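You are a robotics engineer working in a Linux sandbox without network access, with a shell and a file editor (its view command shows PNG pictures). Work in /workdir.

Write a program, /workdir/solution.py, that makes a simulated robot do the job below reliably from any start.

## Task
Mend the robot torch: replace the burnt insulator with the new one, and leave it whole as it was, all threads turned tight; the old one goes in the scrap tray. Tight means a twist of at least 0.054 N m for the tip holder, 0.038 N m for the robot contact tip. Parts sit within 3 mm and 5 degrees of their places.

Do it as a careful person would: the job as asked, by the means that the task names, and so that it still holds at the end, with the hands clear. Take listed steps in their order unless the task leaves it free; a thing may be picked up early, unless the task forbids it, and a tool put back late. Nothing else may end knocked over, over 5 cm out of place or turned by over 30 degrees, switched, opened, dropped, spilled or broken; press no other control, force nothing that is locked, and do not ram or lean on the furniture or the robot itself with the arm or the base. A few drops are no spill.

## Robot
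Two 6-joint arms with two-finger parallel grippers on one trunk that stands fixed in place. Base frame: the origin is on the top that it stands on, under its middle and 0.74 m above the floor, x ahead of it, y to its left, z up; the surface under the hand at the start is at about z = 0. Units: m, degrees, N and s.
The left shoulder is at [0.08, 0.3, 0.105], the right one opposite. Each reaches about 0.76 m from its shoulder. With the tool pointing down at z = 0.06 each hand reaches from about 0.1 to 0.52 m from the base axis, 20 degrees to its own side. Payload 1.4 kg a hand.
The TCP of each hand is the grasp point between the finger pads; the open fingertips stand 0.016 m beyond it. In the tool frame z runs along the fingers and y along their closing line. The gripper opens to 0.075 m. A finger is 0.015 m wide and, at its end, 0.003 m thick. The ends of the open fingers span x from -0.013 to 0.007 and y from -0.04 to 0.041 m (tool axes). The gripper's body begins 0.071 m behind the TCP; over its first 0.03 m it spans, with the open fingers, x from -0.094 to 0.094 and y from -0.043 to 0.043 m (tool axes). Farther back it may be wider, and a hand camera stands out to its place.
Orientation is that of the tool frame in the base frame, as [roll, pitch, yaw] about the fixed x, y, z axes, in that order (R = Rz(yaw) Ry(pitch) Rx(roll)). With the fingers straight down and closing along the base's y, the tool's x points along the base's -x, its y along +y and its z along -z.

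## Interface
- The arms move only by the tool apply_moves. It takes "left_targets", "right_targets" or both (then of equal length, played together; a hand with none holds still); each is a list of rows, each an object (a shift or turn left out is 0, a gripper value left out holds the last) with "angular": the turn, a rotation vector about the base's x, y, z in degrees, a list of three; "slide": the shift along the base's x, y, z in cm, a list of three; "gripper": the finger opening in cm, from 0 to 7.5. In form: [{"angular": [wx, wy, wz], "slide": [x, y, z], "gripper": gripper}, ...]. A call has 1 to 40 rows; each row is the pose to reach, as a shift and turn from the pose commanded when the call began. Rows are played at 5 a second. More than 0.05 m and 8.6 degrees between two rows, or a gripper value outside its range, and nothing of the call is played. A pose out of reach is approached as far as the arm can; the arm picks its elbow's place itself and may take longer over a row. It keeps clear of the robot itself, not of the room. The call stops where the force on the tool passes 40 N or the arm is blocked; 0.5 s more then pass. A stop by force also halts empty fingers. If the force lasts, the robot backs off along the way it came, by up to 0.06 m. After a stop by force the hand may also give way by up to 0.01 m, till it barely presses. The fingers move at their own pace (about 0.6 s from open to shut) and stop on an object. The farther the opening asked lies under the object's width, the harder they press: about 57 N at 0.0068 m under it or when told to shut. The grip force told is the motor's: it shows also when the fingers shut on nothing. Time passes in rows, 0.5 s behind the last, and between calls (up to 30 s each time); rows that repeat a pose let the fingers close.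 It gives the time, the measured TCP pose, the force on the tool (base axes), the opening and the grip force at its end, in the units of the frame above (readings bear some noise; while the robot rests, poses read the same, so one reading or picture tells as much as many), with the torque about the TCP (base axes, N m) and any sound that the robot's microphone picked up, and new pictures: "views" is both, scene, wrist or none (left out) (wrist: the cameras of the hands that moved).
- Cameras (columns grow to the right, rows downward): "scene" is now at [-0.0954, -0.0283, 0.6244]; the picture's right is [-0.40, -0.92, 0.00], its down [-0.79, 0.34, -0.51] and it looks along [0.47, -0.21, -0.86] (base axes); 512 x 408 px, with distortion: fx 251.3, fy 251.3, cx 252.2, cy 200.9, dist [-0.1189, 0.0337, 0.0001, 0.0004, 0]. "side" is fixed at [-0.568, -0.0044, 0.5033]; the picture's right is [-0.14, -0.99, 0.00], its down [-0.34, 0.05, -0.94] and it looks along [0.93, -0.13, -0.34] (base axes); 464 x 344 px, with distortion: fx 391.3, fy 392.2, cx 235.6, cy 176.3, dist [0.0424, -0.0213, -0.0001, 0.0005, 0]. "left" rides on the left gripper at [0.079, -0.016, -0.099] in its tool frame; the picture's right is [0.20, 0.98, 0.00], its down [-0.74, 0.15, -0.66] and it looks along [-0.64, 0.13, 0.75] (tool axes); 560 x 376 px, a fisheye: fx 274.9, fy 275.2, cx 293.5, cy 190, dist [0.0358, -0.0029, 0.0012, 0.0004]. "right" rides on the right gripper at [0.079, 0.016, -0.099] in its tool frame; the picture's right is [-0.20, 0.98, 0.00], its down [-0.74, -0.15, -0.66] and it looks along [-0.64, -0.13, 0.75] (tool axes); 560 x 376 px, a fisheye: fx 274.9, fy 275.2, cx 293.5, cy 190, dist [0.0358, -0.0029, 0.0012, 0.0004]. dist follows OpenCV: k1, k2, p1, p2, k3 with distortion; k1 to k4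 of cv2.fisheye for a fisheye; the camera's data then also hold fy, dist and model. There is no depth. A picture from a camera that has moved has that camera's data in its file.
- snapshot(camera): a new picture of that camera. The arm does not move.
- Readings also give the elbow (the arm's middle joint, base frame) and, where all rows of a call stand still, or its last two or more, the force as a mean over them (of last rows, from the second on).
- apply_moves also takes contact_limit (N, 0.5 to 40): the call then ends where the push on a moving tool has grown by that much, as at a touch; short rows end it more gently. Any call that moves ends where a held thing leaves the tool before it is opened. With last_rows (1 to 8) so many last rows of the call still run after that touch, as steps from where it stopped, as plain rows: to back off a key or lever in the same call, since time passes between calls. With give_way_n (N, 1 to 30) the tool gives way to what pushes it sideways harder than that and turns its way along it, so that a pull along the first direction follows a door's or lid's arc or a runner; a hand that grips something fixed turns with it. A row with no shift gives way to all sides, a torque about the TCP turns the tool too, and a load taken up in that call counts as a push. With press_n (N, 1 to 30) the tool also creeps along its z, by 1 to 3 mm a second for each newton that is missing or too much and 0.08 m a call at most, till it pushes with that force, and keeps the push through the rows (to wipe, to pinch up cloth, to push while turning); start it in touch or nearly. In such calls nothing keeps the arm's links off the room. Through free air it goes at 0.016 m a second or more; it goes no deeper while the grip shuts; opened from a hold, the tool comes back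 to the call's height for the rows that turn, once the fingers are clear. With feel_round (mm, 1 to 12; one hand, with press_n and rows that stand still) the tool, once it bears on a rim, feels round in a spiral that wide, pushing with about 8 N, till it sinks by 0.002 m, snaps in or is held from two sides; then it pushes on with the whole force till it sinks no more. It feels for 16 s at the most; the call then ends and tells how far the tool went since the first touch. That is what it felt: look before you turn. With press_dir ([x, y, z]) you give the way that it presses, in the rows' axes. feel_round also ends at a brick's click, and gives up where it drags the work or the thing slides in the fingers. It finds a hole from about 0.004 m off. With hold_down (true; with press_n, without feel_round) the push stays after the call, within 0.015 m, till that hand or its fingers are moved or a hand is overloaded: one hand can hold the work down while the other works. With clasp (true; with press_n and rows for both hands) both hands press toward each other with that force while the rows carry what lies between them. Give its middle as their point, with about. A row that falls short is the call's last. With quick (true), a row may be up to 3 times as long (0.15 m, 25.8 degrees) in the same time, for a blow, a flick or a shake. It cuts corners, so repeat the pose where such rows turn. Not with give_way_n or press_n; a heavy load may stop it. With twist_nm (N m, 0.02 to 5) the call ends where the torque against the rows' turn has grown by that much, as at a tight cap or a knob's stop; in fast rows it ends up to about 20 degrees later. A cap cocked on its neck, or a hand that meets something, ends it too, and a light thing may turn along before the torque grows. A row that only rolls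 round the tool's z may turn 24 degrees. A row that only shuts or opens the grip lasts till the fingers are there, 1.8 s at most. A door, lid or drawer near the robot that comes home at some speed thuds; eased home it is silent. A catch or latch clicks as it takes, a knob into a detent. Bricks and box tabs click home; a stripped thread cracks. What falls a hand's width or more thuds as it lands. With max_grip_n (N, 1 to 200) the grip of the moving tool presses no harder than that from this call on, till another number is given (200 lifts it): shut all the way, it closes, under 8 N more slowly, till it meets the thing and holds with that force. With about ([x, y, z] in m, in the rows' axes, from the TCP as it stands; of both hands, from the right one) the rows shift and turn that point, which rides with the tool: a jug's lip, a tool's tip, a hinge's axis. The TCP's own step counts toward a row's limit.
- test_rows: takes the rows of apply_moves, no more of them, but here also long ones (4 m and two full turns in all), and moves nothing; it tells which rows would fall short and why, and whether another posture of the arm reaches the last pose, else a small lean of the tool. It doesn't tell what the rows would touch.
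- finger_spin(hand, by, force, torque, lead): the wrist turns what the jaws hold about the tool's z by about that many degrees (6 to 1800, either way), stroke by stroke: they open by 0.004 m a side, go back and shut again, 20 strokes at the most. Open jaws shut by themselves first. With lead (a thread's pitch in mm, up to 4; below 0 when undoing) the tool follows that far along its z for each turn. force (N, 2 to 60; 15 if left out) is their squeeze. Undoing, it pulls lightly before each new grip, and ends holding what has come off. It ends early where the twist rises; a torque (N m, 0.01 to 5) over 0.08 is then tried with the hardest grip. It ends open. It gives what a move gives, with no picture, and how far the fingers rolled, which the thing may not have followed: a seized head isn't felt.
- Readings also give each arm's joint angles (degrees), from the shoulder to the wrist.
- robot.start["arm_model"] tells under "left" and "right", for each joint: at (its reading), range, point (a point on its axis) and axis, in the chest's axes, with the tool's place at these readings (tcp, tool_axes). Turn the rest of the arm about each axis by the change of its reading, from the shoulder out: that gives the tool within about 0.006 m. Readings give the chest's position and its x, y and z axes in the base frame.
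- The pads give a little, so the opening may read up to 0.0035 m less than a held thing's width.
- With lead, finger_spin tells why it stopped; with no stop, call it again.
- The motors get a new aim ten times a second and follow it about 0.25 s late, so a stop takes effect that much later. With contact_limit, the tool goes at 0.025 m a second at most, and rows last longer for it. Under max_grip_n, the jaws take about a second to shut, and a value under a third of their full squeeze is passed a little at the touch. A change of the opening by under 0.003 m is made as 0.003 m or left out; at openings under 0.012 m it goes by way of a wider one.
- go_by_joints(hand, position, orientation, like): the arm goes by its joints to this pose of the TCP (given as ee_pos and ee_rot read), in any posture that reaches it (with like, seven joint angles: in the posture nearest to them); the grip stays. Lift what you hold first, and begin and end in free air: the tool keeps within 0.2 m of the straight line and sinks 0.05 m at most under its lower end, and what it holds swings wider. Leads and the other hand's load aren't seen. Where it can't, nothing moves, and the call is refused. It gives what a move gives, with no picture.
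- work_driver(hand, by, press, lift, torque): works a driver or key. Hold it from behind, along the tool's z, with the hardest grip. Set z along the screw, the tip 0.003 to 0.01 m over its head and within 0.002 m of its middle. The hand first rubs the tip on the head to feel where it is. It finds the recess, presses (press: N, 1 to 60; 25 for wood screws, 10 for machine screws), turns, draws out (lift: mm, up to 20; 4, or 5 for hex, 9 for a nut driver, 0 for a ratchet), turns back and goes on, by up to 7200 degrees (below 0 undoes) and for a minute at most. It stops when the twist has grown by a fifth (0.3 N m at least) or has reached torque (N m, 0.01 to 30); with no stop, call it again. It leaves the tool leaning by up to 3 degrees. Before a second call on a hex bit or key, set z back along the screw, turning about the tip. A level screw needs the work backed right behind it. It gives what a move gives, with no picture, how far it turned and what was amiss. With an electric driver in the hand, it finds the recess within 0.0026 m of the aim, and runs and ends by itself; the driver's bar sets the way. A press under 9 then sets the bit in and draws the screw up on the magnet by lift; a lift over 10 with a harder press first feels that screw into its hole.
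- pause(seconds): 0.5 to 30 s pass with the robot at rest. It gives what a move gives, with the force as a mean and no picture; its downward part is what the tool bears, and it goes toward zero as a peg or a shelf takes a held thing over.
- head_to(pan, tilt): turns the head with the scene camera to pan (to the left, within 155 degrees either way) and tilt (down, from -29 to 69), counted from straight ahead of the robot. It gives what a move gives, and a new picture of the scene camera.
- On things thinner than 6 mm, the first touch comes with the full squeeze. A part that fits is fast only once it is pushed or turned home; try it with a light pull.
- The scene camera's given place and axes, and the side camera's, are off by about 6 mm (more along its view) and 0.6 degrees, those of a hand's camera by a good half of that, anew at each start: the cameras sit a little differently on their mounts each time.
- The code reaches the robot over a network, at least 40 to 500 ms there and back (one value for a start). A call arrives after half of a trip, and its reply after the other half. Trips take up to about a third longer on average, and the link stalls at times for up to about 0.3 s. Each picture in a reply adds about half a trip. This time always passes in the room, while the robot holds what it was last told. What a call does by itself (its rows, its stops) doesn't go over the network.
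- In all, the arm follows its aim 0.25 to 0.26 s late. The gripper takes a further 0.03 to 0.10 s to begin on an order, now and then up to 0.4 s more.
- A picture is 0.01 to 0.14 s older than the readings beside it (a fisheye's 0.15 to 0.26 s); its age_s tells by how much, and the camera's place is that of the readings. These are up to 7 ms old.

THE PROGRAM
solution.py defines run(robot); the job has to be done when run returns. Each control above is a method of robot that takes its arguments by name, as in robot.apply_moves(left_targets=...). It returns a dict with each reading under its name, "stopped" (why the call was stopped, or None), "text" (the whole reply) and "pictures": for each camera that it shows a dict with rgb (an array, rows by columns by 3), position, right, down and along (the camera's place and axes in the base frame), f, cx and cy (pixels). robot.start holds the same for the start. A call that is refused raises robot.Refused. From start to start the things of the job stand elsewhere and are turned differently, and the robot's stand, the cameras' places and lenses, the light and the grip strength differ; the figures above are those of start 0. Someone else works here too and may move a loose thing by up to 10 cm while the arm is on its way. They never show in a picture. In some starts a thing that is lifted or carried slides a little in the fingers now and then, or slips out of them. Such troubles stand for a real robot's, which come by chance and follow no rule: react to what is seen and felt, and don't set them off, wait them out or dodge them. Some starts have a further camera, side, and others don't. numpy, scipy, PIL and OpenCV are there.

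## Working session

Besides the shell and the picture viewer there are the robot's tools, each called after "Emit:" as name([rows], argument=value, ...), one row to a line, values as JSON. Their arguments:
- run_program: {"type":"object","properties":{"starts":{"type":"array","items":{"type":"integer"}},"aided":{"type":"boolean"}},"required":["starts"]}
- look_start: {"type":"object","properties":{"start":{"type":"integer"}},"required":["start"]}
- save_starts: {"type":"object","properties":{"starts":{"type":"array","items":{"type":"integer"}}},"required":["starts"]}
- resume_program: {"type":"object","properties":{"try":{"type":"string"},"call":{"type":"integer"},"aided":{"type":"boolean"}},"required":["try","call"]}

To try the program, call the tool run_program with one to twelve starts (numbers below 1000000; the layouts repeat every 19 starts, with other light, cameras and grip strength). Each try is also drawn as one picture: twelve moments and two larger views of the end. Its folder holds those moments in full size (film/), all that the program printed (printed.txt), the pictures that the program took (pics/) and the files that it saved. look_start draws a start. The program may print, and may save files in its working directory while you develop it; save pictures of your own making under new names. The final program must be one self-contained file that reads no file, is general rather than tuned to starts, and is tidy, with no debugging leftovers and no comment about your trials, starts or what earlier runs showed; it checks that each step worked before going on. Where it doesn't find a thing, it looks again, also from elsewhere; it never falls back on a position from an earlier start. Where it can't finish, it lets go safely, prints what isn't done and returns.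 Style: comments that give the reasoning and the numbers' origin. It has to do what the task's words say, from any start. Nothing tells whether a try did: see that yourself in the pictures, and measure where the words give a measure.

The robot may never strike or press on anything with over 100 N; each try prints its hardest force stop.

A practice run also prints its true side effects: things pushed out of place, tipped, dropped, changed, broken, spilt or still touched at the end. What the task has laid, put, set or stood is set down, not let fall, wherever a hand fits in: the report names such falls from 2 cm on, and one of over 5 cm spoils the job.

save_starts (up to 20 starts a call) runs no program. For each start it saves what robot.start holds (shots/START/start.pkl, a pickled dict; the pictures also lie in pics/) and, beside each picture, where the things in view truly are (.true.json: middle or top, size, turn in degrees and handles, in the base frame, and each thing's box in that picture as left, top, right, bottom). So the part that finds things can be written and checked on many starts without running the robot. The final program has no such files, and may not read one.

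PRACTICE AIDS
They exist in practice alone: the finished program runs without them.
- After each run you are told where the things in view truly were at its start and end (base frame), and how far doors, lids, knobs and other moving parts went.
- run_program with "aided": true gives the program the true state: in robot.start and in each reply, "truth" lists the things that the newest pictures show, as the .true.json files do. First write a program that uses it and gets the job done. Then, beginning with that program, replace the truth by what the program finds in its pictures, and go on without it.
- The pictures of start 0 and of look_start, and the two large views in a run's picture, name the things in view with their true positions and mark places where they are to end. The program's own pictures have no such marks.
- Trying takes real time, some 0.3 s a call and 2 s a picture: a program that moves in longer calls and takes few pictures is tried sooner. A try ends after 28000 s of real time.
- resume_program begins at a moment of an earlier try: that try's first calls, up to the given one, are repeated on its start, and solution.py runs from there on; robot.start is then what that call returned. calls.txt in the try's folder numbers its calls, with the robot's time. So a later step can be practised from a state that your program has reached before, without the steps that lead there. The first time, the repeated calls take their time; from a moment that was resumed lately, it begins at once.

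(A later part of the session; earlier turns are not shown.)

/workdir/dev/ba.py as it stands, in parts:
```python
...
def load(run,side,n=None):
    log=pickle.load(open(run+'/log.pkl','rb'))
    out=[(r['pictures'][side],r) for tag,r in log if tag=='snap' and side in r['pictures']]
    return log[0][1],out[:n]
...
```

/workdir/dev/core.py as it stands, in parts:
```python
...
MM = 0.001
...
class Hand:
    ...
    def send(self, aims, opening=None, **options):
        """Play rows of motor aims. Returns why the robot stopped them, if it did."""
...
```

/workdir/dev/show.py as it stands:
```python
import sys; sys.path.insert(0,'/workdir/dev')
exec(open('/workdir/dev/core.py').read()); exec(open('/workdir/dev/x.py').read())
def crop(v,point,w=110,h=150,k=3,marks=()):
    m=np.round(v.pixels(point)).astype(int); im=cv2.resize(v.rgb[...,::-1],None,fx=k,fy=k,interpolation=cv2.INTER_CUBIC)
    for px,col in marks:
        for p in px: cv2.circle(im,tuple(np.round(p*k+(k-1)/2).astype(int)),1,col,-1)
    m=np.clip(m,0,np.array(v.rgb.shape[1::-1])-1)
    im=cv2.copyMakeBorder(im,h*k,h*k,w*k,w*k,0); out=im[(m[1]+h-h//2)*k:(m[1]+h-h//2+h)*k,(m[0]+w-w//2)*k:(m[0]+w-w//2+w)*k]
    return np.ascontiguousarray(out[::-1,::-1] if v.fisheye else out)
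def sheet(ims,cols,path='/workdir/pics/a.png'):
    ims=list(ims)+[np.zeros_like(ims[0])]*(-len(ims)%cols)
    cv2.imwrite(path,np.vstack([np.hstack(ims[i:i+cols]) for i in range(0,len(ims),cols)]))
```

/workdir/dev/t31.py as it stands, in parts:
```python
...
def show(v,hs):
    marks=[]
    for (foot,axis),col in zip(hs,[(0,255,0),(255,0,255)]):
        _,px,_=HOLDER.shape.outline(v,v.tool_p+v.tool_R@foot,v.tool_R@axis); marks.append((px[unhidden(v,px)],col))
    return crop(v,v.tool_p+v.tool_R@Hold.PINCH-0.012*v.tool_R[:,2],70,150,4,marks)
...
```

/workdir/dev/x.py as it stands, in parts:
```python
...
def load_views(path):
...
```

View /workdir/runs/029_start10/film.png

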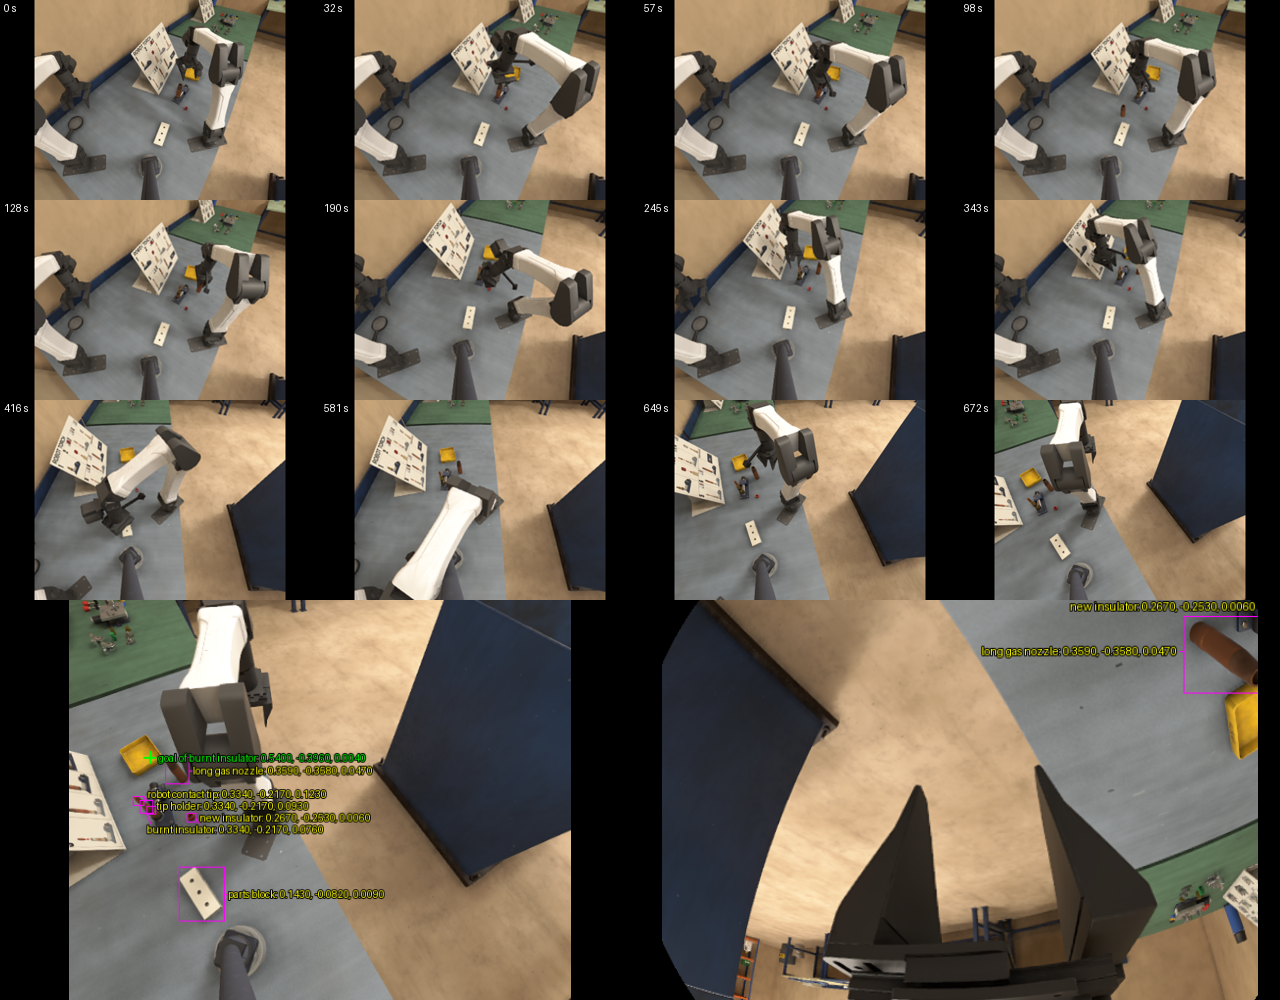

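```bash
cd /workdir; ls runs/029_start10/pics | head -50 | tr '\n' ' '; cat dev/x.py; cat src/f_hold.py
```

```text
000_left.json 000_left.png 000_right.json 000_right.png 000_scene.json 000_scene.png 000_side.json 000_side.png 003_right.json 003_right.png 006_right.json 006_right.png 009_right.json 009_right.png 010_scene.json 010_scene.png 012_right.json 012_right.png 015_right.json 015_right.png 017_right.json 017_right.png 020_right.json 020_right.png 022_right.json 022_right.png 025_right.json 025_right.png 026_scene.json 026_scene.png 028_right.json 028_right.png 031_right.json 031_right.png 033_right.json 033_right.png 046_right.json 046_right.png 049_right.json 049_right.png 051_right.json 051_right.png 056_right.json 056_right.png 066_right.json 066_right.png 068_right.json 068_right.png 071_right.json 071_right.png # ---- dev helpers: logging round the real program
import pickle, copy, time, traceback, sys
np.set_printoptions(precision=2,suppress=True,linewidth=190)
import builtins
def log(*a):
    with open('log.txt','a') as f: builtins.print(*a,file=f)
def say(*a): log('>>>',*a); builtins.print(*a)
class Rec:
    def __init__(s,robot,n=0): s._r=robot; s.n=n; s.start=robot.start; s.Refused=robot.Refused; s.last=robot.start
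    def __getattr__(s,k):
        f=getattr(s._r,k)
        def g(**kw):
            r=f(**kw); s.n+=1; s.last=r
            extra=[l for l in r['text'].split('\n') if l.startswith(('heard','stopped')) or 'short' in l]; extra=[e[-70:] for e in extra]
            if extra: log(f"    ![{s.n}] t={r.get('t')} {extra}")
            return r
        return g
def slim(w): return {k:v for k,v in w.__dict__.items() if k not in ('tones','colours','gradients')}
def load_views(path):
    out=[]
    ds=[]
    with open(path,'rb') as f:
        while f.peek(1):
            d=pickle.load(f); ds+=d if isinstance(d,list) else [d]
    for d in ds:
        if d['hidden'].ndim==1: d['hidden']=np.unpackbits(d['hidden']).reshape(d['rgb'].shape[:2])>0
        v=View.__new__(View); v.carried=np.zeros(d['rgb'].shape[:2],bool); v.__dict__.update(d); out.append(v)
    return out
def truth(r,name):
    for t in r.get('truth',[]) or []:
        if name in t['name'] and 'centre' in t: return t
PARTS={p.name:p for p in (NOZZLE,DIFFUSER,HOLDER,BURNT,FRESH)}
class Pk(pickle.Pickler):
    def persistent_id(s,o):
        if isinstance(o,Part): return 'P'+o.name
        if isinstance(o,Rec): return 'R'
        if isinstance(o,type) and o in (Job,Hand,Chain,Room,Hold,View): return 'C'+o.__name__
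def unpickle(path,robot=None):
    class U(pickle.Unpickler):
        def persistent_load(s,k): return robot if k=='R' else PARTS[k[1:]] if k[0]=='P' else globals()[k[1:]]
    return U(open(path,'rb')).load()
LOG=[]; VIEWS=[]; DEV={}
def _wrap(cls,name,after):
    f=getattr(cls,name)
    def g(self,*a,**k):
        r=f(self,*a,**k); after(self,r,*a,**k); return r
    setattr(cls,name,g)
def _sent(h,r,aims,opening=None,**o):
    LOG.append(dict(n=h.robot.n,t=h.reply['t'],aim=np.array(aims[-1]),q=h.q.copy(),p=h.pose()[0],sag=h.sag.copy(),F=h.force,T=h.torque,w=h.width,o=o,opening=opening,stop=r))
_wrap(Hand,'send',_sent)
def _looked(h,v):
    v.n=h.robot.n; v.truth=h.robot.last.get('truth'); j=DEV.get('job'); v.stage=DEV.get('stage')
    v.held=None if j is None or j.hold is None else (j.hold.part.name,j.hold.lean,j.hold.foot.copy(),j.hold.axis.copy())
    d=slim(v); d['hidden']=np.packbits(d['hidden']); d.pop('carried',None)
    with open('all.views','ab') as f: pickle.dump(d,f)
_wrap(Hand,'look',_looked)
def at(j): return f"[{j.robot.n}|{j.hand.reply['t']:.0f}s]"
def tt(j,part):
    t=truth(j.robot.last,{'nozzle':'nozzle','diffuser':'diffuser'}.get(part.name,part.name))
    return '' if not t else f" *{t['centre']} y{t['yaw']} t{t['tilt']}"
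FITS=[]; _refit=refit
def refit(*a):
    r=_refit(*a); FITS.append(r); del FITS[:-40]; return r
_as=Hold.as_seen
def _as_seen(h,view):
    FITS.clear(); r=_as(h,view); j=DEV.get('job')
    def d(f): return f"d={(f[0]+f[1]*h.pinch-h.foot-h.axis*h.pinch)*1000} a={np.degrees(np.cross(h.axis,f[1]))[:2]} s={f[2]:.2f}"
    w=max(FITS[1:],key=lambda f:f[2],default=None)
    if j: log(f"  {at(j)} hold {h.part.name} {d(FITS[0])}"+(f" | wide {d(w)}" if w else '')+(' CHANGED' if r is not h else '')+tt(j,h.part))
    return r
Hold.as_seen=_as_seen
_wrap(Job,'height_on_torch',lambda j,r,part,view: log(f"  {at(j)} seat {part.name} dz={(FITS[-1][0][2]-part.seat)*1000:.1f} share {FITS[-1][2]:.2f}{tt(j,part)}"))
_wrap(Job,'inspect',lambda j,r,part,point,floor,*a: log(f"  {at(j)} inspect {part.name} at {point*1000} -> "+(f"foot {r[1]*1000} axis {r[2]} share {r[0]:.2f}" if r[3] else 'no')+tt(j,part)))
_wrap(Job,'close_on',lambda j,r,part: log(f"  {at(j)} grip {part.name} w={j.hand.width*1000:.1f} lean {j.hold.lean:.1f} tilt {j.hold.tilt:.0f} yaw {wrap(j.hand.yaw()-j.outward(j.hand.pose()[0])):.0f} at {j.held_foot()*1000}"))
_wrap(Job,'let_go',lambda j,r,foot: log(f"  {at(j)} let go at {foot*1000} r={beside(foot,j.hand.chain.foot):.2f}"))
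_ins=Job.insert; _br=Job.bring; PECKS=[]
def _bring(j,foot,yaw,step=0.004,**o):
    r=_br(j,foot,yaw,step,**o)
    if step==0.0015: PECKS.append(np.r_[(turn(-UP*yaw)@(j.held_foot()-DEV['axis']))[:2],r]*1000)
    return r
def _insert(j,axis,mouth,rest,yaw,*a):
    PECKS.clear(); DEV['axis']=axis; part=j.hold.part
    try: _ins(j,axis,mouth,rest,yaw,*a)
    finally: log(f"  {at(j)} pecks {len(PECKS)}: "+' '.join('(%.1f %.1f %.1f)'%tuple(p) for p in PECKS)+(f" dz={(j.feet[part][2]-rest)*1000:.1f}" if part in j.feet else ''))
Job.bring=_bring; Job.insert=_insert
_wrap(Job,'twist',lambda j,r,hold,z,lag,most: log(f"  {at(j)} twist {r} lags",np.array([abs(e['aim'][5]-e['sag'][5]-e['q'][5]) for e in LOG[-8:]]).round(1)))
def _surveyed(j,r):
    t=truth(j.robot.start,'nozzle')
    log(f"  {at(j)} offset {j.hand.offset} mount {j.hand.mount} torch {j.torch*1000} {t and t['centre']} cloud {j.room.cloud and j.room.cloud.n}")
_wrap(Job,'survey',_surveyed)
_steps=Job.steps
def _logged_steps(job):
    def step(k,name,f,*args):
        def g():
            again=DEV.get('stage')==k; DEV['stage']=k; DEV['job']=job
            if again: return f(*args)
            if job.hand is not None:
                reply,job.hand.reply=job.hand.reply,None
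                with open(f'{k}.ck','wb') as o: Pk(o).dump((job.robot.n,{a:b for a,b in job.__dict__.items() if a!='scenes'}))
                job.hand.reply=reply
            log(f"{k} {name} (call {job.robot.n}, real {time.time()-DEV['t0']:.0f}s)"); sys.stdout.flush()
            f(*args)
        def h():
            try: g()
            except Astray: raise
            except Exception: log(''.join(l for l in traceback.format_exc().splitlines(True) if 'File' in l or l[0]!=' ')[-500:]); raise
        return name,h
    # the two survey steps share the number 0
    return [step(k,*s) for k,s in ((max(i-1,0),s) for i,s in enumerate(_steps(job))) if DEV.get('first',0)<=k<DEV.get('last',99)]
Job.steps=_logged_steps
_run=run
def run(robot):
    DEV['t0']=time.time(); robot=Rec(robot); globals()['print']=say
    if DEV.get('resume'):
        robot.n,state=unpickle('/workdir/runs/%s/%d.ck'%(DEV['resume'],DEV['first']),robot)
        def init(job,r): job.__dict__.update(state); job.hand.reply=robot.start; job.goal=job.goal or (np.zeros(3),np.eye(3)); job.__dict__.setdefault("shunned",[np.zeros(3)])
        Job.__init__=init
    try: _run(robot)
    finally:
        pickle.dump(LOG,open('send.pkl','wb'))
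        import resource; log(f"end real {time.time()-DEV['t0']:.0f}s cpu {time.process_time():.0f}s mem {resource.getrusage(0).ru_maxrss//1024}MB")


# ---------------------------------------------------------------- a part in the fingers

def in_tool_frame(view):
    """A hand's picture posed in the tool frame. What lies between the fingers is hidden by their fronts alone."""
    at, axes = view.tool_R.T @ (view.p - view.tool_p), view.tool_R.T @ view.R
    view = copy.copy(view)
    view.__dict__.pop("colours", None)
    view.hidden = gripper_mask(view, at, axes, 1, FINGER_HULL[FINGER_HULL[:, 0] >= 0])
    colours(view)
    view.p, view.R = at, axes
    return view


class Hold:
    """How a part sits between the fingers: its foot and its axis in the tool frame."""

    PINCH = np.array([1.0, 0.0, 15.5]) * MM  # the middle of the fingertips' edges
    CORNER = 4.5 * MM  # how far their corners lie from it; leaning lowers one of them

    def __init__(self, part, foot, axis, sound=True):
        self.part, self.foot, self.axis = part, foot, axis
        self.sound = sound  # known well enough to put the part on the torch
        self.pinch = max((self.PINCH - foot) @ axis, 0.0)
        self.skew = turn(np.degrees(np.cross(axis, unit(axis * [1, 0, 1]))))
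        upright = np.degrees(np.arctan2(-axis[0], -axis[2]))
        # The tool's lean for setting the part down. Beyond -30 or 36 degrees, each degree brings the gripper's
        # body 2.2 mm nearer the table. So the part may have to be let go tilted, or else be laid down.
        spare = self.pinch / (2.2 * MM)
        self.lean = float(np.clip(upright, -30 - spare, 36 + spare))
        if abs(upright - self.lean) > part.steady:
            self.lean = float(np.clip(upright - 90 * np.sign(upright), -28, 33))
        self.tilt = abs(upright - self.lean)
        # The height of the foot's middle when the part touches down.
        tilt = np.radians(self.tilt)
        self.lift = (part.radius * np.sin(tilt) + part.height * max(-np.cos(tilt), 0.0)) * UP

    @classmethod
    def planned(cls, part, lean, pinch=None):
        """The hold on an upright part, with the fingertips' lowest corner `pinch` above its foot."""
        axis = tool_axes(0, lean).T @ UP
        return cls(part, cls.PINCH - axis * ((pinch or part.pinch) + cls.CORNER * abs(axis[0])), axis)

    def pose(self, foot, yaw):
        """The tool's pose that stands the part on this point."""
        R = tool_axes(yaw, self.lean) @ self.skew
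        return foot - R @ self.foot, R

    def points(self):
        circle = turn(np.arange(0, 360, 60.0)[:, None] * self.axis) @ [0.0, self.part.radius, 0.0]
        return np.vstack([self.foot + self.axis * z + circle for z in np.linspace(0, self.part.height, 4)])

    def as_seen(self, view):
        """The hold that a picture from the hand shows: this very one, unless the part has moved in the fingers."""
        part, pivot = self.part, self.foot + self.axis * self.pinch
        view = in_tool_frame(view)

        def oddness(foot, axis):
            """A part slides along its axis as a rule; one picture hardly tells a swing from a sideways shift."""
            aside = norm(np.cross(pivot - foot, axis))
            return 0.004 * angle_between(axis, self.axis) + 0.015 * aside / MM

        foot, axis, share = refit([view], part, self.foot, self.axis, (1, 0.4, 3), 3)
        if share < 0.72:
            moves = np.array(list(itertools.product(np.arange(-2 * MM, part.height - self.pinch, MM), np.arange(-3, 4) * MM)))
            guesses = []
            for swing, skew in itertools.product(range(-42, 43, 3), (-6, 0, 6) if part is NOZZLE else (0,)):
                turned = turn([skew, swing, 0]) @ self.axis
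                shifts = moves @ [-turned, np.cross([0, 1, 0], turned)]
                score, place = best_place(view, part, pivot - turned * self.pinch, shifts, turned)
                guesses.append((score - oddness(place, turned), place, turned))
            fits = [refit([view], part, *guess[1:], (1.5, 0.4, 3), 3) for guess in sorted(guesses, key=lambda g: -g[0])[:6]]
            foot, axis, _ = max([(foot, axis, share + 0.2)] + fits, key=lambda fit: fit[2] - oddness(*fit[:2]))
        moved, swung = norm(foot + axis * self.pinch - pivot), angle_between(axis, self.axis)
        ends = [view.pixels(f + part.band[:, None] * a) for f, a in ((foot, axis), (self.foot, self.axis))]
        # On a part that has not moved, the fit is off by up to 3 mm and 4 degrees, and its ends by 5 pixels.
        if (moved < 3.5 * MM and swung < 4.5) or np.abs(ends[0] - ends[1])[:, 1].max() < 5:
            return self
        return Hold(part, foot, axis, self.sound and moved < 6 * MM and swung < 10)


ON_HEXAGON = Hold.planned(HOLDER, 0, 12.5 * MM)  # the fingertips stay 3 mm above the insulator
ON_TIP = Hold.planned(HOLDER, 0, 45.5 * MM)
```

```bash
cd /workdir; cat src/d_shape.py src/b_hand.py
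```

```text
# ---------------------------------------------------------------- round parts in pictures

class Shape:
    """A round part's edges, in mm from its foot: flanks (z0, r0, z1, r1) and rims (z, r, kind).

    Of a top or bottom rim the arc on the part's outline counts, of a seam the near arc, and of a
    bore the whole circle at the end that faces the eye, unless that is seen almost edge on.
    """

    TOP, BOTTOM, SEAM, BORE = range(4)

    def __init__(self, flanks=(), rims=()):
        self.flanks = np.zeros((0, 3))  # height, radius, slope
        for z0, r0, z1, r1 in flanks:
            f = np.linspace(0, 1, int((z1 - z0) / 2) + 3)[1:-1, None]
            slope = (r1 - r0) / (z1 - z0)
            self.flanks = np.vstack([self.flanks, [z0 * MM, r0 * MM, slope] + f * [z1 - z0, r1 - r0, 0] * MM])
        self.rims = np.array([(z * MM, r * MM, np.radians(a), kind) for z, r, kind in rims
                              for a in (range(0, 360, 15) if kind == self.BORE else range(-70, 71, 14))])

    def edges(self, eye, foot, axis):
        """Points on the edges as seen from `eye`, and the edges' directions there."""
        height = (eye - foot) @ axis
        toward = eye - foot - height * axis
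        x = unit(toward)
        y = np.cross(axis, x)
        z, r, slope = np.tile(self.flanks, (2, 1)).T
        # A flank's outline is where its normal stands square to the line of sight.
        graze = np.arccos(np.clip((r - slope * (z - height)) / max(norm(toward), 1e-6), -1, 1))
        edge_on = np.abs(height - self.rims[:, 0] / 2) < 0.4 * norm(toward)
        rim_z, rim_r, rim_angle, kind = self.rims[~(edge_on & (self.rims[:, 3] == self.BORE))].T
        far = kind == np.where(height > rim_z, self.TOP, self.BOTTOM)
        rim_z = np.where((kind == self.BORE) & (height < rim_z / 2), 0.0, rim_z)
        angle = np.r_[graze * np.repeat([-1, 1], len(self.flanks)), rim_angle + np.pi * far][:, None]
        out, around = np.cos(angle) * x + np.sin(angle) * y, np.cos(angle) * y - np.sin(angle) * x
        points = foot + np.r_[z, rim_z][:, None] * axis + np.r_[r, rim_r][:, None] * out
        return points, np.vstack([axis + slope[:, None] * out[:len(z)], around[len(z):]])

    def outline(self, view, foot, axis):
        """Points on the edges, their pixels, and the edges' normals in the picture."""
        points, along = self.edges(view.p, foot, axis)
        pixels = view.pixels(points)
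        along = unit(view.pixels(points + 1e-4 * along) - pixels)
        return points, pixels, np.c_[along[:, 1], -along[:, 0]]


def tones(view):
    """The picture as lightness and two colour differences, scaled so that exposure matters little."""
    if not hasattr(view, "tones"):
        rgb = cv2.GaussianBlur(view.rgb.astype(np.float32), (0, 0), 0.6)
        r, g, b = np.moveaxis(rgb / np.percentile(rgb[::4, ::4].mean(2), 75), 2, 0)
        view.tones = np.dstack([(r + g + b) / 3, r - g, 0.7 * ((r + g) / 2 - b)]).astype(np.float32)
    return view.tones


def gradients(view):
    if not hasattr(view, "gradients"):
        soft = cv2.GaussianBlur(tones(view), (0, 0), 1.0)
        view.gradients = cv2.Sobel(soft, cv2.CV_32F, 1, 0) / 8, cv2.Sobel(soft, cv2.CV_32F, 0, 1) / 8
    return view.gradients


def unhidden(view, pixels):
    """Which pixels lie in the picture and clear of the hand."""
    u, v = np.clip(np.round(pixels), 0, np.array(view.rgb.shape[1::-1]) - 1).astype(int).T
    return view.shows(pixels) & ~view.hidden[v, u].T


def find_edges(view, pixels, normals, reach):
    """The strongest edge within `reach` of each pixel, along its normal: offsets and strengths."""
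    offsets = np.arange(-reach - 2, reach + 2.01, 0.25)
    along = np.c_[-normals[:, 1], normals[:, 0]]
    line = pixels[:, None] + offsets[:, None] * normals[:, None]
    profile = sum(sample(tones(view), line + k * along[:, None]) for k in (-1, 0, 1)) / 3
    rise = np.linalg.norm(4 * gaussian_filter1d(profile, 2, axis=1, order=1), axis=2)[:, 8:-8]
    shift, strength = peak(rise, offsets[8:-8])
    return shift, np.where(np.abs(shift) < reach - 0.2, strength, 0.0)


def search_shape(views, shape, foot, shifts, axis=UP):
    """How well the pictures' edges agree with the shape at each of the shifted places."""
    total, count = np.zeros(len(shifts)), np.zeros(len(shifts))
    for view in views:
        gx, gy = gradients(view)
        points, _, normals = shape.outline(view, foot, axis)
        nx, ny = normals.T[:, :, None]
        pixels = view.pixels(points + shifts[:, None])
        seen = unhidden(view, pixels)
        u, v = np.moveaxis(np.where(seen[..., None], np.round(pixels), 0).astype(int), 2, 0)
        across = np.linalg.norm(gx[v, u] * nx + gy[v, u] * ny, axis=2)
        lengthwise = np.linalg.norm(gy[v, u] * nx - gx[v, u] * ny, axis=2)
        total += (np.clip(across - lengthwise, -0.02, 0.05) * seen).sum(1)
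        count += seen.sum(1)
    return total / (count + 20) / 0.05


def fit_shape(views, shape, foot, axis, pivot, shift, tilt):
    """Fit a shape to the pictures' edges, from a pose that is known to about `shift` and `tilt`.

    `shift` is in mm along x, y and z, at the height `pivot` on the axis; `tilt` is in degrees.
    Returns foot, axis, and the share of the visible outline that was found on an edge.
    """
    spread, x = np.array([*shift, tilt, tilt, tilt], float), np.zeros(6)

    def placed():
        new = turn(x[3:]) @ axis
        return foot + x[:3] * MM + (axis - new) * pivot, new

    for reach in (4, 3, 2, 2, 1.5):
        H, g, found, shown = np.diag(spread ** -2), -x / spread ** 2, 0, 0
        for view in views:
            points, pixels, normals = shape.outline(view, *placed())
            offset, strength = find_edges(view, pixels, normals, reach)
            arms = points - foot - x[:3] * MM - axis * pivot
            J = slopes(lambda y: (view.pixels(points + y[:3] * MM + np.cross(np.radians(y[3:]), arms)) * normals).sum(1),
                       np.zeros(6), 1e-3)[1]
            seen = unhidden(view, pixels)
            # Neighbouring samples err alike, so each counts as good to a pixel rather than to a third of one.
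            weight = seen * np.clip(strength / 0.05 - 0.3, 0, 1) / (1 + (offset / (reach / 3)) ** 2)
            H += J.T @ (J * weight[:, None])
            g += J.T @ (offset * weight)
            found, shown = found + (seen & (strength > 0.02) & (np.abs(offset) < 1)).sum(), shown + seen.sum()
        x += np.linalg.solve(H, g)
    return *placed(), found / (shown + 5)


# ---------------------------------------------------------------- the arm

class Hand:
    """One arm, moved in terms of its true (calibrated) pose.

    The joints rest about half a degree behind their aim, on the side that they came from, so the
    aim is led by that much in each joint's direction of travel and brought back at the end. What
    they still miss by (a load, an error in the gravity balance) is learnt from move to move.
    """

    FRICTION = np.array([0.40, 0.52, 0.52, 0.42, 0.42, 0.42])  # degrees of lag, from joint readings
    PLAY = 0.12  # degrees by which the first joint's link trails its motor, from pictures
    MARGIN = 1.5  # degrees kept from the joints' ends, room for the lead
    # The camera's nominal place and axes (right, down, along) on the left gripper; the right is mirrored.
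    CAMERA_AT = np.array([79.0, -16.4, -99.4]) * MM
    CAMERA_AXES = np.array([[0.2029, 0.9792, 0.0], [-0.7386, 0.1530, -0.6566], [-0.6430, 0.1332, 0.7542]]).T

    def __init__(self, robot, side):
        self.robot, self.side = robot, side
        self.motors = Chain(robot.start, side)  # as the robot reckons
        self.chain = Chain(robot.start, side)  # as it stands in the room
        self.offset = np.zeros(6)  # true joint angles less the motors' readings
        self.mount = np.zeros(6)  # the camera's error on the gripper: mm and degrees
        self.sag = np.zeros(6)
        self.slack = 0.0  # where the first joint stands in its play, -1 to 1
        self.motor = None
        self._read(robot.start)
        self.aim = self.motor

    def _read(self, reply):
        """Take the readings. Pose and joints are each rounded, so both go into the motor angles."""
        get = lambda name: np.array(reply[f"{self.side}_{name}"], float)
        q = get("joint angles")[Chain.JOINTS]
        p, R, J = (a[0] for a in self.motors.jacobian(q))
        read_R = Rotation.from_euler("xyz", get("ee_rot"), degrees=True).as_matrix()
        weight = np.r_[[1 / (0.08 * MM)] * 3, [1 / np.radians(0.04)] * 3]
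        miss = np.r_[get("ee_pos") - p, np.radians(turn_of(read_R @ R.T))] * weight
        A = J * weight[:, None]
        q = q + np.linalg.solve(A.T @ A + np.eye(6) / 0.04 ** 2, A.T @ miss)
        if self.motor is not None:
            self.slack = float(np.clip(self.slack + (q[0] - self.motor[0]) / self.PLAY, -1, 1))
        self.motor = q
        self.q = q - np.eye(6)[0] * self.PLAY * self.slack
        self.force, self.torque = get("contact_force"), get("torque")
        self.width = float(get("grip_width"))
        self.reply = reply

    def pose(self, q=None):
        return self.chain.pose((self.q if q is None else q) + self.offset)

    def yaw(self):
        return bearing(self.pose()[1][:, 1]) - 90

    def joints_for(self, p, R, margin=MARGIN):
        """Joint angles for rows of true poses; NaN for those out of reach."""
        q = self.chain.solve(p, R) - self.offset
        with np.errstate(invalid="ignore"):
            q[~((q > self.chain.low + margin) & (q < self.chain.high - margin)).all(1)] = np.nan
        return q

    def reaches(self, p, R):
        return bool(np.isfinite(self.joints_for(p, R)).all())

    def leant(self, p, R):
        """R, leant outward as far as the arm needs to reach p (a steep hand reaches neither high nor far).

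        Where that doesn't help, the hand gives up its own lean first.
        """
        leans = turn(np.arange(0, 45, 3.0)[:, None] * heading(bearing(p - self.chain.foot) - 90))
        Rs = np.vstack([leans @ R, leans @ tool_axes(bearing(R[:, 1]) - 90)])
        reached = np.isfinite(self.joints_for(np.tile(p, (len(Rs), 1)), Rs)[:, 0])
        return Rs[reached.argmax()]

    def camera(self, mount=None):
        """The camera's place and axes in the tool frame."""
        mount = self.mount if mount is None else mount
        flip = np.array([1.0, 1.0 if self.side == "left" else -1.0, 1.0])
        axes = Rotation.from_matrix(flip[:, None] * self.CAMERA_AXES * flip[[1, 0, 2]]).as_matrix()
        return self.CAMERA_AT * flip + mount[:3] * MM, turn(mount[3:]) @ axes

    def send(self, aims, opening=None, **options):
        """Play rows of motor aims. Returns why the robot stopped them, if it did."""
        path = [self.aim]
        for aim in aims:
            (p0, p1), (R0, R1) = self.motors.pose(np.array([path[-1], aim]))
            parts = int(max(norm(p1 - p0) / 0.045, norm(turn_of(R1 @ R0.T)) / 8.3)) + 1  # a row's limits
            path += list(np.linspace(path[-1], aim, parts + 1)[1:])
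        p, R = self.motors.pose(np.array(path))
        for first in range(0, len(path) - 1, 40):
            last = min(first + 40, len(path) - 1)
            rows = [{"slide": ((p[k] - p[first]) * 100).tolist(), "angular": turn_of(R[k] @ R[first].T).tolist()}
                    for k in range(first + 1, last + 1)]
            if opening is not None:
                rows[0]["gripper"] = float(opening * 100)
            reply = self.robot.apply_moves(**{f"{self.side}_targets": rows}, **options)
            self._read(reply)
            stopped = reply["stopped"] or ("out of reach" if "out of reach" in reply["text"] else None)
            if stopped:
                self.aim = self.motor
                return stopped
            self.aim = path[last]
        return None

    def follow(self, path, free=True, **options):
        """Run along rows of joint angles, leading each joint against its friction. `free`: touching nothing."""
        lead, aims = np.zeros(6), []
        for before, q in zip(np.vstack([self.q, path]), path):
            lead = np.clip(lead + (q - before) / 0.07, -1, 1)
            aims.append(q + self.sag + lead * self.FRICTION)
        stopped = self.send(aims + [aims[-1], path[-1] + self.sag], **options)
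        if free and not stopped:
            self.sag = np.clip(self.sag + 0.4 * (path[-1] - self.q) * (np.abs(lead) == 1), -1, 1)
        return stopped

    def line(self, p, R, step, start=None):
        """Joint angles along the straight way to a true pose, `step` metres a row; NaN where out of reach."""
        p0, R0 = self.pose() if start is None else start
        spin = turn_of(R @ R0.T)
        count = int(max(norm(p - p0) / step, norm(spin) / 7.5)) + 1
        f = np.arange(1, count + 1)[:, None] / count
        return self.joints_for(p0 + f * (p - p0), turn(f * spin) @ R0, margin=-1.0)

    def move(self, p, R, step=0.015, **options):
        path = self.line(p, R, step)
        if not np.isfinite(path).all():
            raise Blocked("a pose on the way is out of the arm's reach")
        return self.follow(path, **options)

    def settle(self, p, R, point, within=0.5 * MM, tries=6):
        """Nudge the arm till a point of the tool is where this pose puts it. Each nudge scatters by about 0.7 mm."""
        for _ in range(tries):
            now_p, now_R = self.pose()
            miss = now_p - p + (now_R - R) @ point
            if norm(miss[:2]) < within and abs(miss[2]) < 2 * within and norm(turn_of(R @ now_R.T)) < 0.8:
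                break
            self.move(p, R)
            within *= 1.1

    def grip(self, opening, force=None):
        options = {} if force is None else {"max_grip_n": force}
        self.send([self.aim], opening, **options)

    def look(self):
        """A picture from the hand's camera at rest, posed by the calibrated arm."""
        self.send([self.aim], views="wrist")
        pictures = self.reply["pictures"] or self.robot.snapshot(camera=self.side)["pictures"]
        view = View(pictures[self.side])
        view.q, view.width = self.q, self.width
        self.place(view)
        return view

    def place(self, view):
        view.tool_p, view.tool_R = self.pose(view.q)
        at, axes = self.camera()
        view.p, view.R = view.tool_p + view.tool_R @ at, view.tool_R @ axes
        view.hidden = gripper_mask(view, at, axes, 1)
```

```bash
cd /workdir; cat > dev/t10.py <<'E'
exec(open('/workdir/dev/show.py').read())
vs=load_views('runs/029_start10/all.views')
print([v.n for v in vs][:30])
for v in vs:
    if 20<v.n<80:
        t=[(t['name'],t.get('centre'),t.get('tilt')) for t in v.truth or [] if 'diffus' in t['name']]
        print(v.n,t)
L=pickle.load(open('runs/029_start10/send.pkl','rb'))
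for e in L:
    if 28<=e['n']<=52: print(e['n'],e['p']*1000,e['F'],round(e['w']*1000,1),e['stop'])
ims=[cv2.resize(np.ascontiguousarray(v.rgb[::-1,::-1,::-1]),None,fx=.9,fy=.9) for v in vs if 35<v.n<72][:9]
sheet(ims,3)
E
python3 dev/t10.py
```

```text
[3, 5, 7, 10, 12, 14, 16, 18, 20, 23, 25, 27, 36, 38, 40, 44, 51, 53, 55, 59, 61, 63, 67, 69, 71, 73, 75, 77, 80, 82]
23 []
25 []
27 []
36 []
38 []
40 []
44 []
51 []
53 []
55 []
59 []
61 []
63 []
67 []
69 []
71 []
73 []
75 []
77 []
28 [ 334.91 -208.34  114.67] [-0.2 -0.1  0.3] 41.1 None
29 [ 332.49 -209.72   98.22] [ 0.  -0.2 -0.2] 41.1 None
30 [ 332.26 -209.35   98.18] [ 1.3 -0.9 -0.2] 41.1 None
31 [ 332.22 -209.44   98.87] [ 2.   0.7 -0.6] 41.1 None
32 [ 333.01 -209.52   99.37] [-2.1  0.2 -0.1] 41.1 None
33 [ 332.99 -209.83   99.33] [-0.4 -0.2 -0.1] 26.5 None
34 [ 332.08 -210.2   130.11] [-1.3  0.6 -2.4] 26.5 None
35 [ 331.57 -211.92  194.55] [-1.9 -0.8 -3.5] 26.5 None
36 [ 331.6  -211.91  194.59] [-1.2 -0.4 -2.1] 26.5 None
37 [ 251.52 -105.44   83.93] [-0.6  0.1 -0.9] 26.5 None
38 [ 251.52 -105.44   83.93] [ 0.2  1.1 -1.8] 26.5 None
39 [ 253.06 -104.1    54.9 ] [-0.3  0.3 -1.1] 26.5 None
40 [ 253.05 -104.16   54.89] [ 0.2  0.2 -0.8] 26.5 None
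41 [ 252.78 -104.46   51.63] [1.  0.3 0.4] 26.5 None
42 [ 253.56 -103.75   51.63] [ 1.2 -0.2  0.7] 40.6 None
43 [ 253.12 -103.91   77.76] [-1.8 -1.2 -1.2] 40.6 None
44 [ 253.12 -103.91   77.76] [-0.5 -0.8 -0.2] 40.6 None
45 [ 336.16 -209.65  130.37] [-1.1 -0.6 -0.5] 33.5 None
46 [ 336.34 -208.58  114.92] [2.2 0.2 0.8] 33.5 None
47 [ 335.24 -208.94  114.7 ] [-1.1 -0.4  0. ] 33.5 None
48 [ 335.24 -208.85  114.7 ] [-0.5 -0.8 -0.6] 11.7 None
49 [ 335.09 -208.95  114.77] [0.2 0.3 0.1] 33.5 None
50 [ 248.74 -102.99  139.87] [ 0.   0.6 -0.4] 33.5 None
51 [ 248.79 -102.99  139.91] [0.  0.2 0.1] 33.5 None
52 [ 254.86 -109.59  139.18] [0.6 0.5 1.4] 33.5 None
```

View /workdir/pics/a.png

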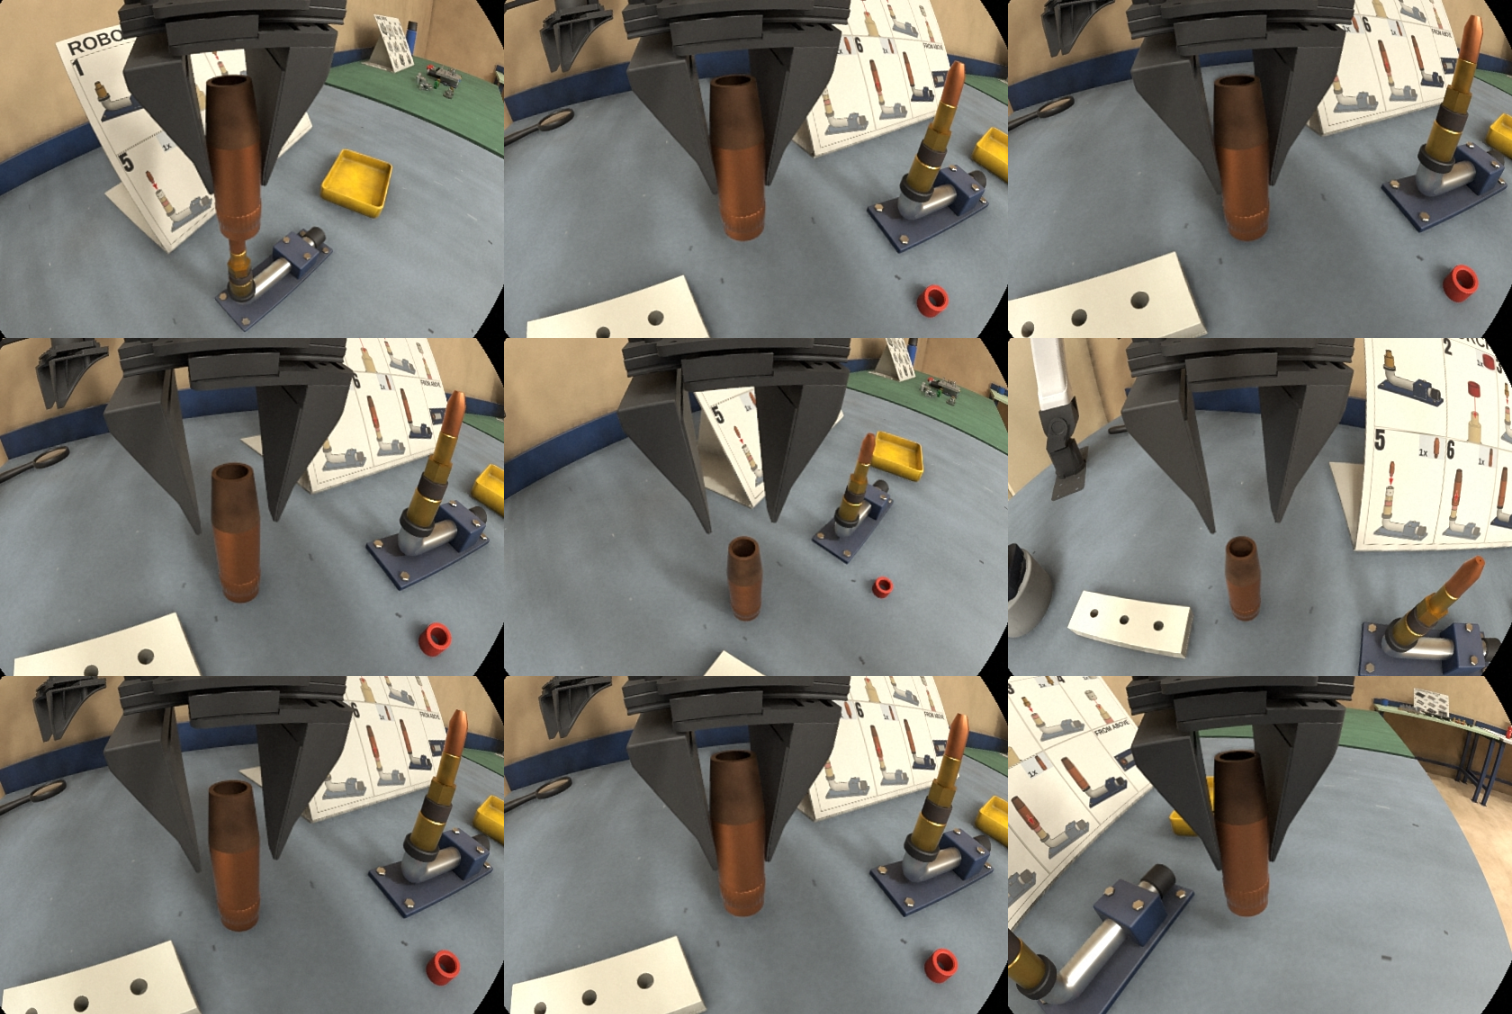

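```bash
cd /workdir; grep -l "did not close on the diffuser" runs/*/log.txt runs/*/printed.txt | cut -d/ -f2 | sort -u; ls runs/*/log.txt | wc -l; grep -c "take off the diffuser (call" runs/*/log.txt | grep -v ":0" | wc -l; cat > dev/t10.py <<'E'
exec(open('/workdir/dev/show.py').read())
vs=load_views('runs/029_start10/all.views')
V={v.n:v for v in vs}
ims=[crop(V[n],np.array(p)*MM,80,130,4) for n,p in ((36,(336,-209,120)),(44,(254,-102,50)),(51,(254,-102,50)),(53,(254,-102,50)),(67,(360,-350,50)))]
ims+=[crop(V[n],np.array(p)*MM,80,130,4) for n,p in ((69,(254,-102,0)),(71,(254,-102,0)),(73,(254,-102,0)),(63,(360,-350,20)),(61,(360,-350,40)))]
sheet(ims,5)
E
python3 dev/t10.py
```

```text
024_start6
029_start10
85
84
```

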